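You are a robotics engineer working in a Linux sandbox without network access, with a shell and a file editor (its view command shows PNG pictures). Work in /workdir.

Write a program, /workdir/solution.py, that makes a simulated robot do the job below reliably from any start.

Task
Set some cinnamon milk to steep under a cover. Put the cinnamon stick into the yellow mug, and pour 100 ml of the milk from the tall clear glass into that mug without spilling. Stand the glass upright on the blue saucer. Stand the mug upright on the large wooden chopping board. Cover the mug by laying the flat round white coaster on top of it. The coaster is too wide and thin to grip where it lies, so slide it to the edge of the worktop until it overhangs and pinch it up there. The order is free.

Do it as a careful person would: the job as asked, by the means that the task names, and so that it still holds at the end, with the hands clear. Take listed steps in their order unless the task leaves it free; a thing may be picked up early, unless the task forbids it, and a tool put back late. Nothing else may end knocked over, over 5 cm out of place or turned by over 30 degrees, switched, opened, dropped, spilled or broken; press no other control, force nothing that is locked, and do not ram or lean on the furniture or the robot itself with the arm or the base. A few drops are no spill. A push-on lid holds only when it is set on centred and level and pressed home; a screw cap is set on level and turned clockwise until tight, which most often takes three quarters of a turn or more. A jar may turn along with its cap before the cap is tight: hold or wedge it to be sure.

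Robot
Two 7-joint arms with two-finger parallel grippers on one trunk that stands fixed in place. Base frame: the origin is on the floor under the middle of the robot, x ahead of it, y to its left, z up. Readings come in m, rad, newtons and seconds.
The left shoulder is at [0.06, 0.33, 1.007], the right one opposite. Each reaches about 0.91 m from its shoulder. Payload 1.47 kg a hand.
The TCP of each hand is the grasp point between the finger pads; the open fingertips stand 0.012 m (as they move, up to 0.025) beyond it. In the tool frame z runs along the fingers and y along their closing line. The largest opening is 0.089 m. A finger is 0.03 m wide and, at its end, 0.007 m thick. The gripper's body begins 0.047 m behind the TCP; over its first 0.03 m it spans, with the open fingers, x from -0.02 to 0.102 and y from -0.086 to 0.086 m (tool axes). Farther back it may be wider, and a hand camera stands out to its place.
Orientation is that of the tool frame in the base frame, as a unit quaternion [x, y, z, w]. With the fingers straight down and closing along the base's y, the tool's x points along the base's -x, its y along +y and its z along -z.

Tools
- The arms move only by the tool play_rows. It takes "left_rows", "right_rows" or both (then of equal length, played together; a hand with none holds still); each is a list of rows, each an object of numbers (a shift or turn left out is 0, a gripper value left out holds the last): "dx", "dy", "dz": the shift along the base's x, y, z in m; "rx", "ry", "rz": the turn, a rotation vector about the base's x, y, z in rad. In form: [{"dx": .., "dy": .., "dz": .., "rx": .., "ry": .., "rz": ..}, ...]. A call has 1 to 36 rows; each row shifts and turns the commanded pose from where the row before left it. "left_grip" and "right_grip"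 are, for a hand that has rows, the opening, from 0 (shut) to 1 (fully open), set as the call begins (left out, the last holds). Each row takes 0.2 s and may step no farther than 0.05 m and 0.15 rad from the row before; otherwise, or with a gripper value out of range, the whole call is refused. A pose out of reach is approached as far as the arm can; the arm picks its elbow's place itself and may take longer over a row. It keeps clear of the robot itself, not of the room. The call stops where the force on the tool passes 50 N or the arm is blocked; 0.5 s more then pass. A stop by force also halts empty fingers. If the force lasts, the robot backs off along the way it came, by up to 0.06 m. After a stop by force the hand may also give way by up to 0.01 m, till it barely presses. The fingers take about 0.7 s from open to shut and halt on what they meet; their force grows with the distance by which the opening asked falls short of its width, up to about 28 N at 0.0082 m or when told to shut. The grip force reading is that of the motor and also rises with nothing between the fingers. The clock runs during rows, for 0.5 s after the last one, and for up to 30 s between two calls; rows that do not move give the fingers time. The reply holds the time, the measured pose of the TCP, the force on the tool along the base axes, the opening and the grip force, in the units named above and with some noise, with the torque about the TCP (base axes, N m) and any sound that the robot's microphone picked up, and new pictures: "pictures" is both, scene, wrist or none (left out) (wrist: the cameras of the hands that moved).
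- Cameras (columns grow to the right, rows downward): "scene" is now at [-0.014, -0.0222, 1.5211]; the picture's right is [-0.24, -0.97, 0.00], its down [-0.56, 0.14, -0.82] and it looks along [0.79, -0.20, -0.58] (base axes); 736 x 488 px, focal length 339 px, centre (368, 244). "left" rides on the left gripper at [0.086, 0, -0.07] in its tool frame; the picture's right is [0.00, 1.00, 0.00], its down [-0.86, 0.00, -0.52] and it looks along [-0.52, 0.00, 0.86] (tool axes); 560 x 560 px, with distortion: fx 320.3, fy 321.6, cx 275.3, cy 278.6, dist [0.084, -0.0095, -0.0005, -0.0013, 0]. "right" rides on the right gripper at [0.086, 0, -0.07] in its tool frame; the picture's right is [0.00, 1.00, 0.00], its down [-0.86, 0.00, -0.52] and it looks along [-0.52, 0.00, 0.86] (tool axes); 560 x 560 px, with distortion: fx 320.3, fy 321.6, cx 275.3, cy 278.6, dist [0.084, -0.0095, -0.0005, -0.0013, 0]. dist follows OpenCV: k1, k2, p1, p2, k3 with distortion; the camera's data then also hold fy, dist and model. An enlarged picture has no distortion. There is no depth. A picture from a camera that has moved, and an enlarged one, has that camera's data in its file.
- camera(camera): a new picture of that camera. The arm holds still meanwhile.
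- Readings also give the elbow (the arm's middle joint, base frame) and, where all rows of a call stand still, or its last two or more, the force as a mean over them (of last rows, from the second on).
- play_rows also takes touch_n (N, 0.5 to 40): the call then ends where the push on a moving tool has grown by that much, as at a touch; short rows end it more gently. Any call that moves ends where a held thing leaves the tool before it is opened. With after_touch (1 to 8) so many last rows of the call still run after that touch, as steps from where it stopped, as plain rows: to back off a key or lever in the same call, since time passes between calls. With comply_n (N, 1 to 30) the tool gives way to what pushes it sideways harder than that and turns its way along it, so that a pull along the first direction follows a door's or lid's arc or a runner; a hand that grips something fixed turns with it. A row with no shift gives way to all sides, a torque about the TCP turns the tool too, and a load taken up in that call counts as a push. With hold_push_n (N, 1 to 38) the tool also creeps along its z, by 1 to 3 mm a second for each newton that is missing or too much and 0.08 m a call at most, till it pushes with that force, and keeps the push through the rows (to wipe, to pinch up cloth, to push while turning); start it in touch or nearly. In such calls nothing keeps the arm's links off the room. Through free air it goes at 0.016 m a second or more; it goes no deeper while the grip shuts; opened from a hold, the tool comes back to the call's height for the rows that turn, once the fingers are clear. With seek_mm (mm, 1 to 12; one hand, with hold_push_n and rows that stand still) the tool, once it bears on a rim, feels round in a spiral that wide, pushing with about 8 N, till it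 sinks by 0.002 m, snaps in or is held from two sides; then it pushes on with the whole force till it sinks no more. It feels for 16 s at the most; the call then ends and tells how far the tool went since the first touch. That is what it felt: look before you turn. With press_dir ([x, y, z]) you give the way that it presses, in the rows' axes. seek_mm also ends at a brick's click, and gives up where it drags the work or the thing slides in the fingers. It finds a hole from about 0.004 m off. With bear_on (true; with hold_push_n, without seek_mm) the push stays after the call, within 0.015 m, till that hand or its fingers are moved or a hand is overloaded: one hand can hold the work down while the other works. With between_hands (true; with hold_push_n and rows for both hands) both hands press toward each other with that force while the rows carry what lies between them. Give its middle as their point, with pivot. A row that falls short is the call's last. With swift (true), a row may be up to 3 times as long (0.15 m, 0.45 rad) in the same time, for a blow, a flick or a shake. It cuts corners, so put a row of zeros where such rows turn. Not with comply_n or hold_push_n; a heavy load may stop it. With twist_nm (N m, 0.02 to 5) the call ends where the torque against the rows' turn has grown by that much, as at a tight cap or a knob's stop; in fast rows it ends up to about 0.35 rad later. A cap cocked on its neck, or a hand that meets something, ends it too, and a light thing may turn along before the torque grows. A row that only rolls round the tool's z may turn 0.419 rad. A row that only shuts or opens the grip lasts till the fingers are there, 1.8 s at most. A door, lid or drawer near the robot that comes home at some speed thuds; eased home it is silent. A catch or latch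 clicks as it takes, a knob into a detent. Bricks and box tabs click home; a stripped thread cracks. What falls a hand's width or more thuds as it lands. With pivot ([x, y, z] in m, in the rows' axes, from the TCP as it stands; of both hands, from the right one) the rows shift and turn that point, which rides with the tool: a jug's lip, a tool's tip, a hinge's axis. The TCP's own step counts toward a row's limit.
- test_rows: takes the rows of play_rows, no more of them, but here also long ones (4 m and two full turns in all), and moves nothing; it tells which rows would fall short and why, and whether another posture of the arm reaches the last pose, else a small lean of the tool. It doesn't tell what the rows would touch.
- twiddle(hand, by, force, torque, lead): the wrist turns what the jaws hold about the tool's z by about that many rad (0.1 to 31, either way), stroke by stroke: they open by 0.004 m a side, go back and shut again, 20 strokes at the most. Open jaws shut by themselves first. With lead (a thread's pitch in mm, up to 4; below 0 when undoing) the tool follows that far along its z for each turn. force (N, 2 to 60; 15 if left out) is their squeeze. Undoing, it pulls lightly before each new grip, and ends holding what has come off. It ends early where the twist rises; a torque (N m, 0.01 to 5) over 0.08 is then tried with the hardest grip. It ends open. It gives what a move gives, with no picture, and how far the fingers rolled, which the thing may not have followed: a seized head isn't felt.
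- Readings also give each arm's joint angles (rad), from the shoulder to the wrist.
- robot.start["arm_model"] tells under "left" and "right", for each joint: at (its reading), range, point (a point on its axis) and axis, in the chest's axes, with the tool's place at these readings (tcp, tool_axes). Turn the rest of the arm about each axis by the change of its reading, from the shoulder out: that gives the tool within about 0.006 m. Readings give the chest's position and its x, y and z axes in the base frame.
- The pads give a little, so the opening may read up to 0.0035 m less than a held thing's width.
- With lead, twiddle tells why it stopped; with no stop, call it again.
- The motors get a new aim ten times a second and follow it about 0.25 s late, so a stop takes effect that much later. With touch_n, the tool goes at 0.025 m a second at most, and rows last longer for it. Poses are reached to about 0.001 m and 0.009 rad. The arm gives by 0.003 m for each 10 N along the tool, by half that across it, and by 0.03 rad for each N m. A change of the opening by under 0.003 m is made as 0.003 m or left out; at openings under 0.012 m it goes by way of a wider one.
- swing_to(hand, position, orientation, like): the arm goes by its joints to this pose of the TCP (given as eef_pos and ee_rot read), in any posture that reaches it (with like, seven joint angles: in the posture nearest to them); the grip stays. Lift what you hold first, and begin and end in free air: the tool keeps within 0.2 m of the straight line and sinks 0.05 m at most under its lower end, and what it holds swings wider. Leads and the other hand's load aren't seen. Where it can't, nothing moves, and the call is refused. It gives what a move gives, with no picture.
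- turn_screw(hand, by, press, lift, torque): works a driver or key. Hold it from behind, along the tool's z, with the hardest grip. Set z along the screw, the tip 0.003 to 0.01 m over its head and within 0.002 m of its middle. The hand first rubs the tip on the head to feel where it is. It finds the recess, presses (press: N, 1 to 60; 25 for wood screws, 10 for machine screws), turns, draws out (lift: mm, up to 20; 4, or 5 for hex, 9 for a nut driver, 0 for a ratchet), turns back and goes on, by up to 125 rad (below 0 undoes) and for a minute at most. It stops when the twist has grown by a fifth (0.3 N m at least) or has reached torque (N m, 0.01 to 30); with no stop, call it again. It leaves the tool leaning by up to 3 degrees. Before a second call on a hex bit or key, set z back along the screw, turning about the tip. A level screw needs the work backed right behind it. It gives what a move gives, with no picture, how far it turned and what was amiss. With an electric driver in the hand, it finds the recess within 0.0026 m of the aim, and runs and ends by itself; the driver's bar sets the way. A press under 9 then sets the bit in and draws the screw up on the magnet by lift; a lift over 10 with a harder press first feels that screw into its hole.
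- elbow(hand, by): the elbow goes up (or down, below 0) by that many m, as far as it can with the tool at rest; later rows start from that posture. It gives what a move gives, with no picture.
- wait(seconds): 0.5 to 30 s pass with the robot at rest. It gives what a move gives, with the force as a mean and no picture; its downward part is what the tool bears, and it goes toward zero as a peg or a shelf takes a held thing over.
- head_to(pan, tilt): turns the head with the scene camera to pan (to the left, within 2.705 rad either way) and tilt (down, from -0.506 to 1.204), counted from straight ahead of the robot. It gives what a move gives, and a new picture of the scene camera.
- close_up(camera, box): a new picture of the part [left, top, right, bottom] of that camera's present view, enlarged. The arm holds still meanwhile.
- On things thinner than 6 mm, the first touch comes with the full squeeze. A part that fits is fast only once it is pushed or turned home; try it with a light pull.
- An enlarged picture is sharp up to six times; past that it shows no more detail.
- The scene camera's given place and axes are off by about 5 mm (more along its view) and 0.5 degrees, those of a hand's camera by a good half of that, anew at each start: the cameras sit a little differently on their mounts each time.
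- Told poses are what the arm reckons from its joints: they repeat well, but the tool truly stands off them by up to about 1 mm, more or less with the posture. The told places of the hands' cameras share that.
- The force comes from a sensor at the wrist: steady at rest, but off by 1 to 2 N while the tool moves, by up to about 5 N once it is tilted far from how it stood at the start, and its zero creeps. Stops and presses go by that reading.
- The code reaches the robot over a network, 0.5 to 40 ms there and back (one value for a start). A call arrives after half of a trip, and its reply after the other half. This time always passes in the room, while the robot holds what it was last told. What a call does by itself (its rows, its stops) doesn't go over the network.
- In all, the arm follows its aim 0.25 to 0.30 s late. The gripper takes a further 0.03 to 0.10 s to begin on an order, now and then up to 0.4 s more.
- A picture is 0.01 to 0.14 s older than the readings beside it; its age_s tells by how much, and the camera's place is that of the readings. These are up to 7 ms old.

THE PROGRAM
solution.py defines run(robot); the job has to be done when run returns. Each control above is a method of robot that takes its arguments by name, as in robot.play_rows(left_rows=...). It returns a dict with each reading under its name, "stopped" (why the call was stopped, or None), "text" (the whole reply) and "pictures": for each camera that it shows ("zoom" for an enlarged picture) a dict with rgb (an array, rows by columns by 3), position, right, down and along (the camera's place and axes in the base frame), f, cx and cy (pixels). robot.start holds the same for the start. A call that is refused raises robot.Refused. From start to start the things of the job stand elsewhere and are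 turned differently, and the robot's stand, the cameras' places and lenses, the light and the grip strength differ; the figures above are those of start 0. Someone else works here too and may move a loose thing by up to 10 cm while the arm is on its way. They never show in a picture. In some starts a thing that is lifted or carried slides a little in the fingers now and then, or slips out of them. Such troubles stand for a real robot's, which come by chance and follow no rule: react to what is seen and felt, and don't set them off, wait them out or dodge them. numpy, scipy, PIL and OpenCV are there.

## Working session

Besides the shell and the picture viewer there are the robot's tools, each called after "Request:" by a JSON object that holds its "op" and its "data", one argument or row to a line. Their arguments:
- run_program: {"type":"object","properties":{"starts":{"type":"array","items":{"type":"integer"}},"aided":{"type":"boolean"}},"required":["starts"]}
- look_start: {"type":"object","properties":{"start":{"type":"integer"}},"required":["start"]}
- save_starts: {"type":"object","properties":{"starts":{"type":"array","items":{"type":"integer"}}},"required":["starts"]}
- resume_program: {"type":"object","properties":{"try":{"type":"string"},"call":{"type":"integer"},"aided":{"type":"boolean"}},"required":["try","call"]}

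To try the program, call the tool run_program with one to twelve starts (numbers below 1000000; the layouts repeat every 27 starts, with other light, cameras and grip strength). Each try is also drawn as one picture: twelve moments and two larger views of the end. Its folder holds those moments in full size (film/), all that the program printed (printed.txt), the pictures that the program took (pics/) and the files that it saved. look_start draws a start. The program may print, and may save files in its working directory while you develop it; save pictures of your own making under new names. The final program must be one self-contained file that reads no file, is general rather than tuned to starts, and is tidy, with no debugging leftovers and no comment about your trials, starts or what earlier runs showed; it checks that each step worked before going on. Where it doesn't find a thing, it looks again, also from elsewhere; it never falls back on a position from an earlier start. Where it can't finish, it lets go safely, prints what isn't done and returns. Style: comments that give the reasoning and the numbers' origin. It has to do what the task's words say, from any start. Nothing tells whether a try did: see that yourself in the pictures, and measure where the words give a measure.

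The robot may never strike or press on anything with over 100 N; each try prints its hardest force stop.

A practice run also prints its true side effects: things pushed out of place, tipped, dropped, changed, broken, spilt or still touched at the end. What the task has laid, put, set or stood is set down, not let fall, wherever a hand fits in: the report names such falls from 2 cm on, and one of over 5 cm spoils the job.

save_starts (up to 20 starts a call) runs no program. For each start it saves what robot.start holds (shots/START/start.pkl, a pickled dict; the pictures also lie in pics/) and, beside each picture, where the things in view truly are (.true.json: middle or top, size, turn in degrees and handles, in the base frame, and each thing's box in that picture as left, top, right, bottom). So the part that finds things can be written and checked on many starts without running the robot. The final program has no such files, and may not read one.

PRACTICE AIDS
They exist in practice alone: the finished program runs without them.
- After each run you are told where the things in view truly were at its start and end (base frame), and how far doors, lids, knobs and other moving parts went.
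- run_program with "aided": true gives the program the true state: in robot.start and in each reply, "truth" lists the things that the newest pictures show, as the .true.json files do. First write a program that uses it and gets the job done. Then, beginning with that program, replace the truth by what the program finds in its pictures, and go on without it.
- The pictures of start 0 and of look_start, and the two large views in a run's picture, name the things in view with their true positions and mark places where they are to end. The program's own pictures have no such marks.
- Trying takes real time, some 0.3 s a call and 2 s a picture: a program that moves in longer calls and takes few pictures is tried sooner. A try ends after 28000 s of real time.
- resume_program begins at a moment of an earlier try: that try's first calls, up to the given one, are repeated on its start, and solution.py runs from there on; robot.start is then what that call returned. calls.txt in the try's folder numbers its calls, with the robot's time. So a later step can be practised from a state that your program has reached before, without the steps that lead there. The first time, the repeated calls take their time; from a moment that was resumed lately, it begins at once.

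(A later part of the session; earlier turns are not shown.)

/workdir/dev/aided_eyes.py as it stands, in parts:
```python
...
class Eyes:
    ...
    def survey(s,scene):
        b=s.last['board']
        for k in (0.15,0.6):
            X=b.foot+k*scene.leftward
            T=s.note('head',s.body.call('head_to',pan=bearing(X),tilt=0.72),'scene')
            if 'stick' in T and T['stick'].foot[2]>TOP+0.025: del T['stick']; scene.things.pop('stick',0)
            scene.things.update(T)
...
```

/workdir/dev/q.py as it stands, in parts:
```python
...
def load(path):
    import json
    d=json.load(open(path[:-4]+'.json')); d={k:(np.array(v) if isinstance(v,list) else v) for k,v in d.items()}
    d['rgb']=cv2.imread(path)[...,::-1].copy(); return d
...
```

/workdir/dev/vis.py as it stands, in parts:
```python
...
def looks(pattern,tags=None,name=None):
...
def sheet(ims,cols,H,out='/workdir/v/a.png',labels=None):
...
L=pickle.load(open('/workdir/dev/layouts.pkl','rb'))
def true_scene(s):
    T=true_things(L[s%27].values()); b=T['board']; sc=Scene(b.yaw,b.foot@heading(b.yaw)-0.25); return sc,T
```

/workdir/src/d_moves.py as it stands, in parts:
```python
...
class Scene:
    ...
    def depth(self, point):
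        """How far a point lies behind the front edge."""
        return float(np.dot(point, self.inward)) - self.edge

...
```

```bash
cd /workdir; cat dev/t7.py dev/t10.py; cat dev/plantest2.py; python - <<'E'
import pickle
s=pickle.load(open('/workdir/shots/0/start.pkl','rb'))
print(s.keys())
for k,p in s['pictures'].items(): print(k,{a:(b if a!='rgb' else b.shape) for a,b in p.items()})
d=pickle.load(open('/workdir/runs/012_start3/survey.pkl','rb'))
print(type(d), d.keys() if isinstance(d,dict) else len(d))
E
```

```text
from vis import *
import collections
def mount_of(r):
    p,R=r['poses'][r['cam']]; c=r['pic']
    return dict(position=(c['position']-p)@R,right=c['right']@R,down=c['down']@R,along=c['along']@R)
st=pickle.load(open('/workdir/shots/0/start.pkl','rb'))
p,R=np.array(st['left_eef_pos']),Rotation.from_quat(st['left_ee_rot']).as_matrix(); c=st['pictures']['left']
MOUNT=dict(position=(c['position']-p)@R,right=c['right']@R,down=c['down']@R,along=c['along']@R)
if __name__=='__main__':
  print(MOUNT)
  out=collections.defaultdict(list)
  for r in looks('01[67]_*',('over','at')):
    if r['widths'][r['cam']]<0.087: continue
    t=time.time(); s,v=camera_shift(View({**r['pic'],**MOUNT}))
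    out[r['run'],r['cam']].append((v,s))
  for k,l in out.items(): print(k,' | '.join('%.2f %s'%(v,np.round(s*1000,1)) for v,s in l[:6]))
  print(time.time()-t)
  pickle.dump({k:max(l,key=lambda x:x[0])[1] for k,l in out.items()},open('shifts.pkl','wb'))
from vis import *
from t7 import MOUNT
SH=pickle.load(open('shifts.pkl','rb'))
name=sys.argv[1]
if len(sys.argv)>2: RIMS[name]=(float(sys.argv[2]),RIMS[name][1])
last=None
for r in looks('01[67]_*',('held',),name):
    p,R=r['poses'][r['cam']]; g=Grip(*r['grip']); v=View({**r['pic'],**MOUNT},SH[r['run'],r['cam']])
    t=[t for t in r['truth'] if t['name']==NAMES[name]][0]
    t0=time.time(); g2,val=seat_in_fingers(v,name,g); t0=time.time()-t0
    A=R@g2.frame; c=p+R@g2.foot+A[:,2]*RIMS[name][1]/2
    tc=np.array(t['centre'])-(0.0175*heading(np.radians(t['yaw'])) if name=='mug' else 0)
    e=(c-tc)@A*1000; tilt=np.degrees(np.arccos(A[2,2])); dt=np.degrees(turn_between(g.frame,g2.frame)[1])
    if r['run']!=last: print('\n'+r['run'],end=': '); last=r['run']
    s='%s %.2f e%.0f,%.1f,%.0f t%.1f/%d'%(r['id'].split(':')[1],val,e[0],1000*(g2.foot+g2.frame[:,2]*RIMS[name][1])[1],e[2],tilt if tilt>10 else np.degrees(-A[2,0]),t['tilt'])
    if name=='glass' and tilt<10: l,q=milk_level(v,g2,R[2]); s+=' L%.1f(%.2f)'%(l*1000,q)
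    if name=='glass': s+=' F%.2f'%v.dbg
    if tilt<10 or 58<tilt: print(s,end=' | ')
print(t0)
from plantest import *
def f(r): return '  none ' if not r else '%s%5.2f '%(r[0].hand[0],r[0].cost)+('p%2d q5 %4.1f '%(round(r[0].choice['pitch']/DEG),r[0].first[4]) if 'short' in r[0].choice else '')
print('   stick0  mug     stick   glass   slide   cover')
for s in map(int,sys.argv[1:]):
    st=pickle.load(open(f'/workdir/shots/{s}/start.pkl','rb'));arms={h:Arm(st,h) for h in HANDS}
    sc=scene_of(L[s]);m=Moves(sc,arms);o='%2d '%s
    o+=f(find(sc,arms,[m.reach_stick,m.take_stick,m.bring_stick,m.put_stick]))
    r=find(sc,arms,[P(m.reach_vessel,'mug'),P(m.take_vessel,'mug'),P(m.put_vessel,'mug',m.board_spots()),P(m.leave_vessel,'mug')]);o+=f(r)
    if not r: print(o);continue
    p=r[0]
    sc.things['mug']=Thing(p.choice['foot'],p.choice['azimuth']+p.choice['handle'])
    o+=f(find(sc,arms,[m.reach_stick,m.take_stick,m.bring_stick,m.put_stick]));del sc.things['stick']
    spot=sc.things['saucer'].foot+UP*SAUCER_WELL
    o+=f(find(sc,arms,[P(m.reach_vessel,'glass'),P(m.take_vessel,'glass'),m.bring_glass,m.tip_glass,P(m.put_vessel,'glass',[(spot,0)]),P(m.leave_vessel,'glass')]))
    sc.things['glass']=Thing(spot,0)
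    c=sc.things['coaster'].foot;end=c-sc.inward*(sc.depth(c)-OVERHANG_DEPTH)
    o+=f(find(sc,arms,[m.reach_coaster,P(m.slide_coaster,[(end,0)])]))
    sc.things['coaster']=Thing(end,0)
    o+=f(find(sc,arms,[m.reach_overhang,m.pinch_coaster,m.bring_coaster,m.lay_coaster]))
    print(o,flush=True)
dict_keys(['stopped', 'text', 'time_s', 'left_eef_pos', 'left_ee_rot', 'left_force', 'left_ft_torque', 'left_gripper_width', 'left_finger_force', 'left_joint angles', 'left_elbow', 'right_eef_pos', 'right_ee_rot', 'right_force', 'right_ft_torque', 'right_gripper_width', 'right_finger_force', 'right_joint angles', 'right_elbow', 'chest position', 'chest axes', 'head pan, tilt', 'pictures', 'arm_model'])
scene {'position': array([-0.014 , -0.0222,  1.5211]), 'right': array([-0.2442, -0.9697,  0.    ]), 'down': array([-0.5618,  0.1415, -0.8151]), 'along': array([ 0.7904, -0.199 , -0.5793]), 'f': 338.8, 'cx': 368.0, 'cy': 244.0, 'age_s': 0.02, 'rgb': (488, 736, 3)}
right {'position': array([ 0.1904, -0.2751,  1.3643]), 'right': array([-1.9e-03,  1.0e+00,  4.0e-04]), 'down': array([0.8553, 0.0015, 0.5182]), 'along': array([ 0.5182,  0.0013, -0.8553]), 'f': 320.3, 'cx': 275.3, 'cy': 278.6, 'fy': 321.6, 'dist': array([ 0.084 , -0.0095, -0.0005, -0.0013,  0.    ]), 'model': 'radial', 'age_s': 0.049, 'rgb': (560, 560, 3)}
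left {'position': array([0.4328, 0.0495, 1.2828]), 'right': array([-3.5e-03,  1.0e+00, -3.0e-04]), 'down': array([0.8563, 0.0032, 0.5166]), 'along': array([ 0.5166,  0.0015, -0.8563]), 'f': 320.3, 'cx': 275.3, 'cy': 278.6, 'fy': 321.6, 'dist': array([ 0.084 , -0.0095, -0.0005, -0.0013,  0.    ]), 'model': 'radial', 'age_s': 0.03, 'rgb': (560, 560, 3)}
<class 'tuple'> 2
```

```bash
cd /workdir/dev; export OMP_NUM_THREADS=1; python - <<'E'
from vis import *
for s in range(27):
    sc,T=true_scene(s)
    print(s,'f%4.0f'%np.degrees(sc.facing),' '.join('%s %.2f,%.2f'%(n[:3],sc.depth(t.foot),t.foot@sc.leftward) for n,t in sorted(T.items())))
print([ (k,v['name']) for k,v in L[0].items()])
d=pickle.load(open('/workdir/runs/012_start3/survey.pkl','rb'))
print(type(d[0]),type(d[1]))
pics=d[0] if isinstance(d[0],list) else d[1]
for p in pics: print({a:(b if a!='rgb' else np.shape(b)) for a,b in p.items()})
E
cat t2.py | head -30
```

```text
0 f   0 boa 0.25,-0.58 coa 0.07,-0.15 gla 0.32,0.11 mug 0.27,-0.36 sau 0.09,0.14 sti 0.26,-0.13
1 f   0 boa 0.25,-0.08 coa 0.12,0.19 gla 0.25,0.40 mug 0.27,0.14 sau 0.08,0.57 sti 0.10,0.34
2 f   0 boa 0.25,-0.13 coa 0.14,0.12 gla 0.23,0.54 mug 0.30,0.15 sau 0.18,0.37 sti 0.28,0.28
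3 f   0 boa 0.25,-0.03 coa 0.17,0.26 gla 0.25,0.64 mug 0.30,0.25 sau 0.07,0.50 sti 0.07,0.19
4 f   0 boa 0.25,-0.08 coa 0.13,0.18 gla 0.24,0.32 mug 0.30,0.20 sau 0.10,0.37 sti 0.17,0.54
5 f  45 boa 0.25,-0.58 coa 0.11,-0.30 gla 0.41,0.07 mug 0.25,-0.32 sau 0.08,0.13 sti 0.25,-0.05
6 f -45 boa 0.25,-0.08 coa 0.10,0.24 gla 0.12,0.56 mug 0.30,0.20 sau 0.19,0.41 sti 0.24,0.30
7 f   0 boa 0.25,-0.08 coa 0.09,0.18 gla 0.27,0.46 mug 0.30,0.20 sau 0.11,0.50 sti 0.04,0.34
8 f   0 boa 0.25,-0.08 coa 0.12,0.25 gla 0.24,0.62 mug 0.25,0.31 sau 0.08,0.58 sti 0.22,0.17
9 f   0 boa 0.25,-0.08 coa 0.09,0.19 gla 0.17,0.45 mug 0.30,0.20 sau 0.21,0.61 sti 0.19,0.33
10 f  45 boa 0.25,-0.58 coa 0.10,-0.30 gla 0.40,0.07 mug 0.30,-0.30 sau 0.09,0.10 sti 0.25,-0.19
11 f   0 boa 0.25,-0.08 coa 0.17,0.19 gla 0.22,0.56 mug 0.30,0.20 sau 0.07,0.36 sti 0.12,0.54
12 f  45 boa 0.25,-0.58 coa 0.11,-0.33 gla 0.29,0.10 mug 0.30,-0.30 sau 0.10,0.11 sti 0.23,-0.04
13 f   0 boa 0.25,-0.08 coa 0.10,0.18 gla 0.25,0.61 mug 0.30,0.20 sau 0.07,0.55 sti 0.22,0.24
14 f   0 boa 0.25,-0.03 coa 0.16,0.26 gla 0.24,0.49 mug 0.30,0.25 sau 0.14,0.68 sti 0.09,0.56
15 f   0 boa 0.25,-0.03 coa 0.07,0.24 gla 0.20,0.59 mug 0.25,0.26 sau 0.11,0.44 sti 0.27,0.48
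16 f   0 boa 0.25,-0.03 coa 0.07,0.23 gla 0.13,0.47 mug 0.30,0.25 sau 0.21,0.64 sti 0.27,0.35
17 f  45 boa 0.25,-0.58 coa 0.11,-0.27 gla 0.37,0.10 mug 0.30,-0.30 sau 0.08,-0.01 sti 0.22,-0.09
18 f   0 boa 0.25,-0.58 coa 0.12,-0.27 gla 0.25,-0.16 mug 0.26,-0.31 sau 0.10,-0.01 sti 0.26,-0.02
19 f   0 boa 0.25,-0.03 coa 0.09,0.23 gla 0.15,0.47 mug 0.26,0.29 sau 0.15,0.63 sti 0.21,0.45
20 f   0 boa 0.25,-0.08 coa 0.15,0.19 gla 0.23,0.55 mug 0.30,0.20 sau 0.09,0.48 sti 0.10,0.33
21 f   0 boa 0.25,-0.58 coa 0.14,-0.28 gla 0.17,-0.10 mug 0.30,-0.30 sau 0.24,0.12 sti 0.07,-0.08
22 f   0 boa 0.25,-0.03 coa 0.10,0.23 gla 0.20,0.62 mug 0.30,0.25 sau 0.21,0.48 sti 0.04,0.49
23 f   0 boa 0.25,-0.58 coa 0.06,-0.30 gla 0.10,0.00 mug 0.30,-0.30 sau 0.17,0.14 sti 0.20,-0.19
24 f   0 boa 0.25,-0.13 coa 0.09,0.14 gla 0.27,0.46 mug 0.25,0.14 sau 0.09,0.42 sti 0.10,0.25
25 f   0 boa 0.25,-0.08 coa 0.08,0.20 gla 0.25,0.38 mug 0.30,0.20 sau 0.18,0.52 sti 0.14,0.31
26 f  45 boa 0.25,-0.58 coa 0.10,-0.31 gla 0.40,0.08 mug 0.27,-0.25 sau 0.10,-0.05 sti 0.05,-0.17
[('cinnamon stick', 'cinnamon stick'), ('yellow mug', 'yellow mug'), ('tall glass', 'tall glass'), ('saucer', 'saucer'), ('large chopping board', 'large chopping board'), ('coaster', 'coaster')]
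<class 'list'> <class 'dict'>
{'position': array([-0.0178,  0.021 ,  1.5119]), 'right': array([ 0.2419, -0.9703,  0.    ]), 'down': array([-0.6409, -0.1598, -0.7509]), 'along': array([ 0.7286,  0.1816, -0.6605]), 'f': 318.0, 'cx': 368.0, 'cy': 244.0, 'age_s': 0.027, 'rgb': (488, 736, 3)}
{'position': array([-0.0201,  0.0286,  1.5119]), 'right': array([ 0.3297, -0.9441,  0.    ]), 'down': array([-0.6236, -0.2178, -0.7508]), 'along': array([ 0.7088,  0.2476, -0.6605]), 'f': 318.0, 'cx': 368.0, 'cy': 244.0, 'age_s': 0.033, 'rgb': (488, 736, 3)}
{'position': array([-0.0201,  0.0286,  1.5119]), 'right': array([ 0.3297, -0.9441,  0.    ]), 'down': array([-0.6236, -0.2178, -0.7508]), 'along': array([ 0.7088,  0.2476, -0.6605]), 'f': 950.4, 'cx': 374.9, 'cy': 264.5, 'age_s': 0.029, 'rgb': (488, 736, 3)}
{'position': array([-0.0375,  0.0581,  1.5119]), 'right': array([ 0.6697, -0.7427,  0.    ]), 'down': array([-0.4905, -0.4423, -0.7508]), 'along': array([ 0.5576,  0.5028, -0.6605]), 'f': 318.0, 'cx': 368.0, 'cy': 244.0, 'age_s': 0.036, 'rgb': (488, 736, 3)}
{'position': array([-0.0376,  0.0581,  1.5119]), 'right': array([ 0.6697, -0.7426,  0.    ]), 'down': array([-0.4905, -0.4424, -0.7508]), 'along': array([ 0.5576,  0.5028, -0.6605]), 'f': 1139.6, 'cx': 299.9, 'cy': 382.7, 'age_s': 0.033, 'rgb': (488, 736, 3)}
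from vis import *
ims=[];lab=[]
for n,S in(('mug',(16,8,17,10,3)),('glass',(18,17,21,2,8)),('coaster',(18,21,26,23,10))):
  for s in S:
    f=glob.glob(f'../runs/01[23]_start{s}/survey.pkl')[0]; pics,_=pickle.load(open(f,'rb')); sc,T=true_scene(s); fn=ROUND_THINGS[n]; B=(0,);G=(0,)
    for k,p in((0.28,pics[2]),(0.66,pics[4])):
        pa=Patch(T['board'].foot+k*sc.leftward-0.02*sc.inward,sc.facing,(0.27,0.3),0.0012); m=fn(View(p),pa,TOP)
        d=np.linalg.norm((pa.points-T[n].foot)[...,:2],axis=-1); dep=pa.points@sc.inward-sc.edge
        q,v=peak(m*(d>0.04)*(dep>0)*(dep<0.43),pa)
        if v>B[0]:B=(v,q,p)
        q,v=peak(m*(d<0.04),pa)
        if v>G[0]:G=(v,q,p)
    z,r={'mug':(MUG_HEIGHT,MUG_INNER),'glass':(GLASS_HEIGHT,0.031),'coaster':(0.005,0.066)}[n]
    for v,q,p in(G,B):
        im,_=Patch(q,sc.facing,(0.1,0.1),0.001).seen_in(View(p),TOP+z); im=np.ascontiguousarray(im[::-1,::-1])
        for a in np.arange(0,6.28,0.5): cv2.circle(im,(int(100+r*1000*np.cos(a)),int(100+r*1000*np.sin(a))),1,(255,0,0),-1)
        ims.append(im);lab.append('%s %d %.2f'%(n,s,v))
sheet(ims,10,150,labels=lab)
```

```bash
cd /workdir/dev; export OMP_NUM_THREADS=1; cat t12.py; python - <<'E'
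from vis import *
rs=list(looks('017_start6',('at','over','below')))
sheet([r['pic']['rgb'] for r in rs],6,300,labels=[r['tag']+' '+r['name']+' %.3f'%r['widths'][r['cam']] for r in rs])
E
```

```text
from vis import *
import vis
from t7 import MOUNT
SH=pickle.load(open('shifts.pkl','rb'))
D=[]
for r in looks('017_*',('held',),'glass'):
    p,R=r['poses'][r['cam']]; g=Grip(*r['grip']); v=View({**r['pic'],**MOUNT},SH[r['run'],r['cam']])
    g2,val=seat_in_fingers(v,'glass',g); D.append((r,v,g2,R))
for B in ((0.0235,0.0285),(0.0225,0.0285),(0.0245,0.0285),(0.0235,0.028)):
  vis.GLASS_BORE=B; last=None; print('\n',B,end='')
  for r,v,g2,R in D:
    tilt=np.degrees(np.arccos((R@g2.frame)[2,2]))
    if r['run']!=last: print('\n'+r['run'][9:],end=': '); last=r['run']
    if tilt<62: V,q=milk_in_glass(v,g2,R[2]); print('%.0f:%.0f(%d)'%(tilt,V,q*10),end=' ')
    else: print('||',end=' ')
```

View /workdir/v/a.png

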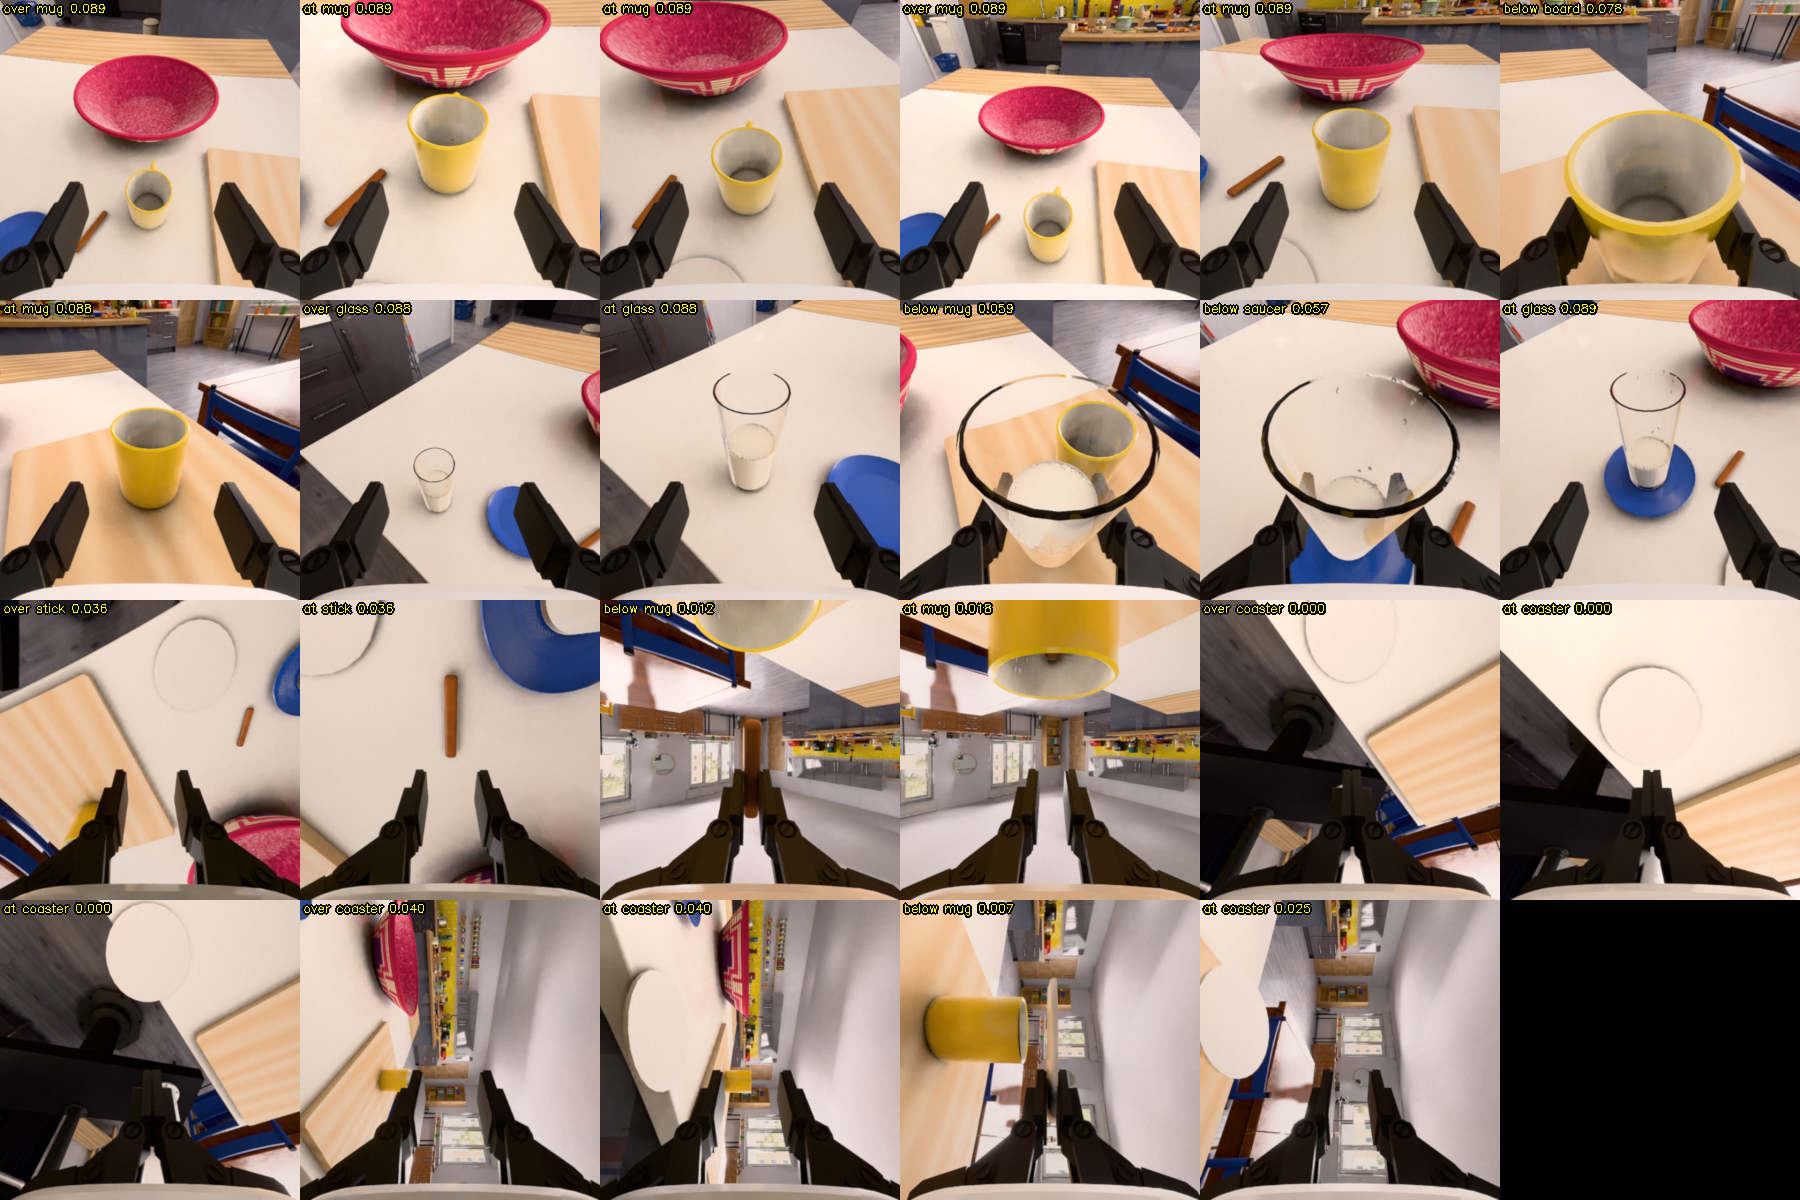

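```bash
cd /workdir/dev; export OMP_NUM_THREADS=1; sed -i 's/for B in ((0.0235.*/for B in (GLASS_BORE,):/' t12.py; python t12.py; cat ../runs/017_start6/printed.txt | head -30; cat ../runs/017_start6/trace.txt | head -70
```

```text
 (0.025, 0.03)
0: 0:160(7) 0:159(7) 0:160(8) 30:158(7) 44:156(6) 55:149(4) 60:147(4) || 55:93(5) 0:98(7) 0:98(7) 0:95(4) 
1: 0:169(7) 0:169(7) 1:167(7) 30:167(7) 45:166(7) 55:161(5) 60:155(3) || 55:82(7) 1:81(8) 1:81(8) 0:89(6) 
23: 0:149(8) 0:149(8) 0:150(6) 30:146(7) 45:144(8) 55:139(6) 60:134(5) || 55:80(7) 0:86(6) 0:86(6) 1:86(8) 
3: 1:146(8) 0:144(8) 1:146(8) 1:146(8) 1:146(8) 1:146(8) 0:144(9) 0:145(8) 0:144(8) 0:143(8) 30:142(7) 45:140(8) 55:136(5) 59:135(4) || 54:80(8) 0:83(5) 0:84(5) 0:85(7) 
5: 0:188(5) 0:187(4) 0:187(7) 30:186(7) 45:179(4) 55:175(3) 59:166(1) || 55:86(6) 0:89(5) 0:89(5) 0:91(5) 
6: 0:150(7) 0:150(7) 0:151(8) 30:148(9) 44:146(7) 54:140(5) 59:138(4) || 53:89(5) 2:92(6) 2:92(6) 2:91(5) 
9: 0:159(8) 1:157(9) 1:159(7) 30:157(8) 44:154(8) 53:151(8) 58:150(6) || 53:92(7) 2:98(6) 2:98(6) 1:98(7) the mug has slid in the fingers
STEP mug_to_board 12.5
begin right 1.4026 [ 0.226  -0.2636 -0.0286  2.1927 -1.4379  0.7781  1.7339] [ 0.202 -0.26  -0.002  2.19  -1.435  0.782  1.737] 1
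grip mug 0.0783 25.5
convey mug True 36.6 [-2.9, 0.1, 1.6] 24.8
  held mug slide [-0.0128  0.0012 -0.0377] tilt 1 model 0.3 w 0.0783 t 38.1
convey mug False 42.1 [-1.9, 0.4, -3.2] 25.2
stood mug [0.0002 0.0005 0.0004] [-1.7, 0.6, -0.5]
STEP mug_to_board 62.9
begin right 1.1914 [ 0.4144 -0.4348 -0.0872  2.4191 -1.7129  0.9552  1.9686] [ 0.393 -0.433 -0.068  2.419 -1.709  0.951  1.972] 1
grip mug 0.078 24.7
convey mug False 97.6 [-2.0, -0.2, -3.9] 23.8
stood mug [0.0003 0.0001 0.0001] [-2.0, 0.1, -1.4]
STEP pour_milk 108.8
begin right 1.8325 [ 0.763   0.2768 -0.2283  1.6033 -1.3246  0.6196  1.6053] [ 0.745  0.276 -0.208  1.602 -1.326  0.625  1.604] 1
grip glass 0.0585 26.5
convey glass False 158.8 [-1.8, 0.6, -4.2] 26.1
  held glass slide [ 0.0024 -0.0002 -0.0005] tilt 59 model 60.1 w 0.0567 t 175.5
  held glass slide [ 0.0032  0.0001 -0.0009] tilt 73 model 73.9 w 0.0567 t 185.1
  held glass slide [0.0026 0.0003 0.    ] tilt 54 model 55.2 w 0.0567 t 190.0
  held glass slide [ 0.0027  0.0002 -0.0007] tilt 2 model 0.4 w 0.0567 t 196.2
  held glass slide [ 0.0027  0.0002 -0.0007] tilt 2 model 0.4 w 0.0567 t 196.2
convey glass False 215.4 [-1.5, 0.8, -2.8] 27.1
  held glass slide [ 0.0004 -0.0004  0.0006] tilt 2 model 0.4 w 0.0567 t 215.4
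stood glass [-0.0002 -0.0003  0.0023] [-1.2, 0.9, -2.2]
  off at glass [0.002 0.001 0.001]
STEP stick_to_mug 226.8
begin right 2.4648 [-0.0363  0.0161  0.0382  1.4622  0.0486  1.682  -1.9301] [ 0.312  0.016 -0.316  1.463  0.054  1.682 -1.936] 1
stick touch [ 0.0004  0.0001 -0.0001] [-0.1, 0.5, 1.3]
grip stick 0.0117 27.7
stick width 0.0117
stick in False [-0.0005 -0.0006  0.0001] [-1.5, 0.4, -0.6]
STEP slide_coaster 263.4
begin right 1.1816 [-0.2193 -0.1726  0.3576  1.6576  0.0604  1.6458 -0.0539] [-0.188 -0.169  0.332  1.658  0.056  1.644 -0.049] 1
press [ 0.0004 -0.0001 -0.0003] [-0.1, 0.3, 0.8]
drawn None [ 0.0026 -0.001  -0.0005] [1.8, -1.0, 6.5]
  off at coaster [ 0.0023 -0.0023  0.    ]
STEP cover_mug 284.4
begin right 0.9552 [ 1.1464  0.0038  0.0067  2.0799 -1.3838  1.8898  0.543 ] [ 0.719  0.009  0.436  2.073 -1.386  1.899  0.545] 1
grip coaster 0.0069 28.1
laid True [ 0.0005  0.     -0.0006] [-1.8, -0.2, -0.7]
```

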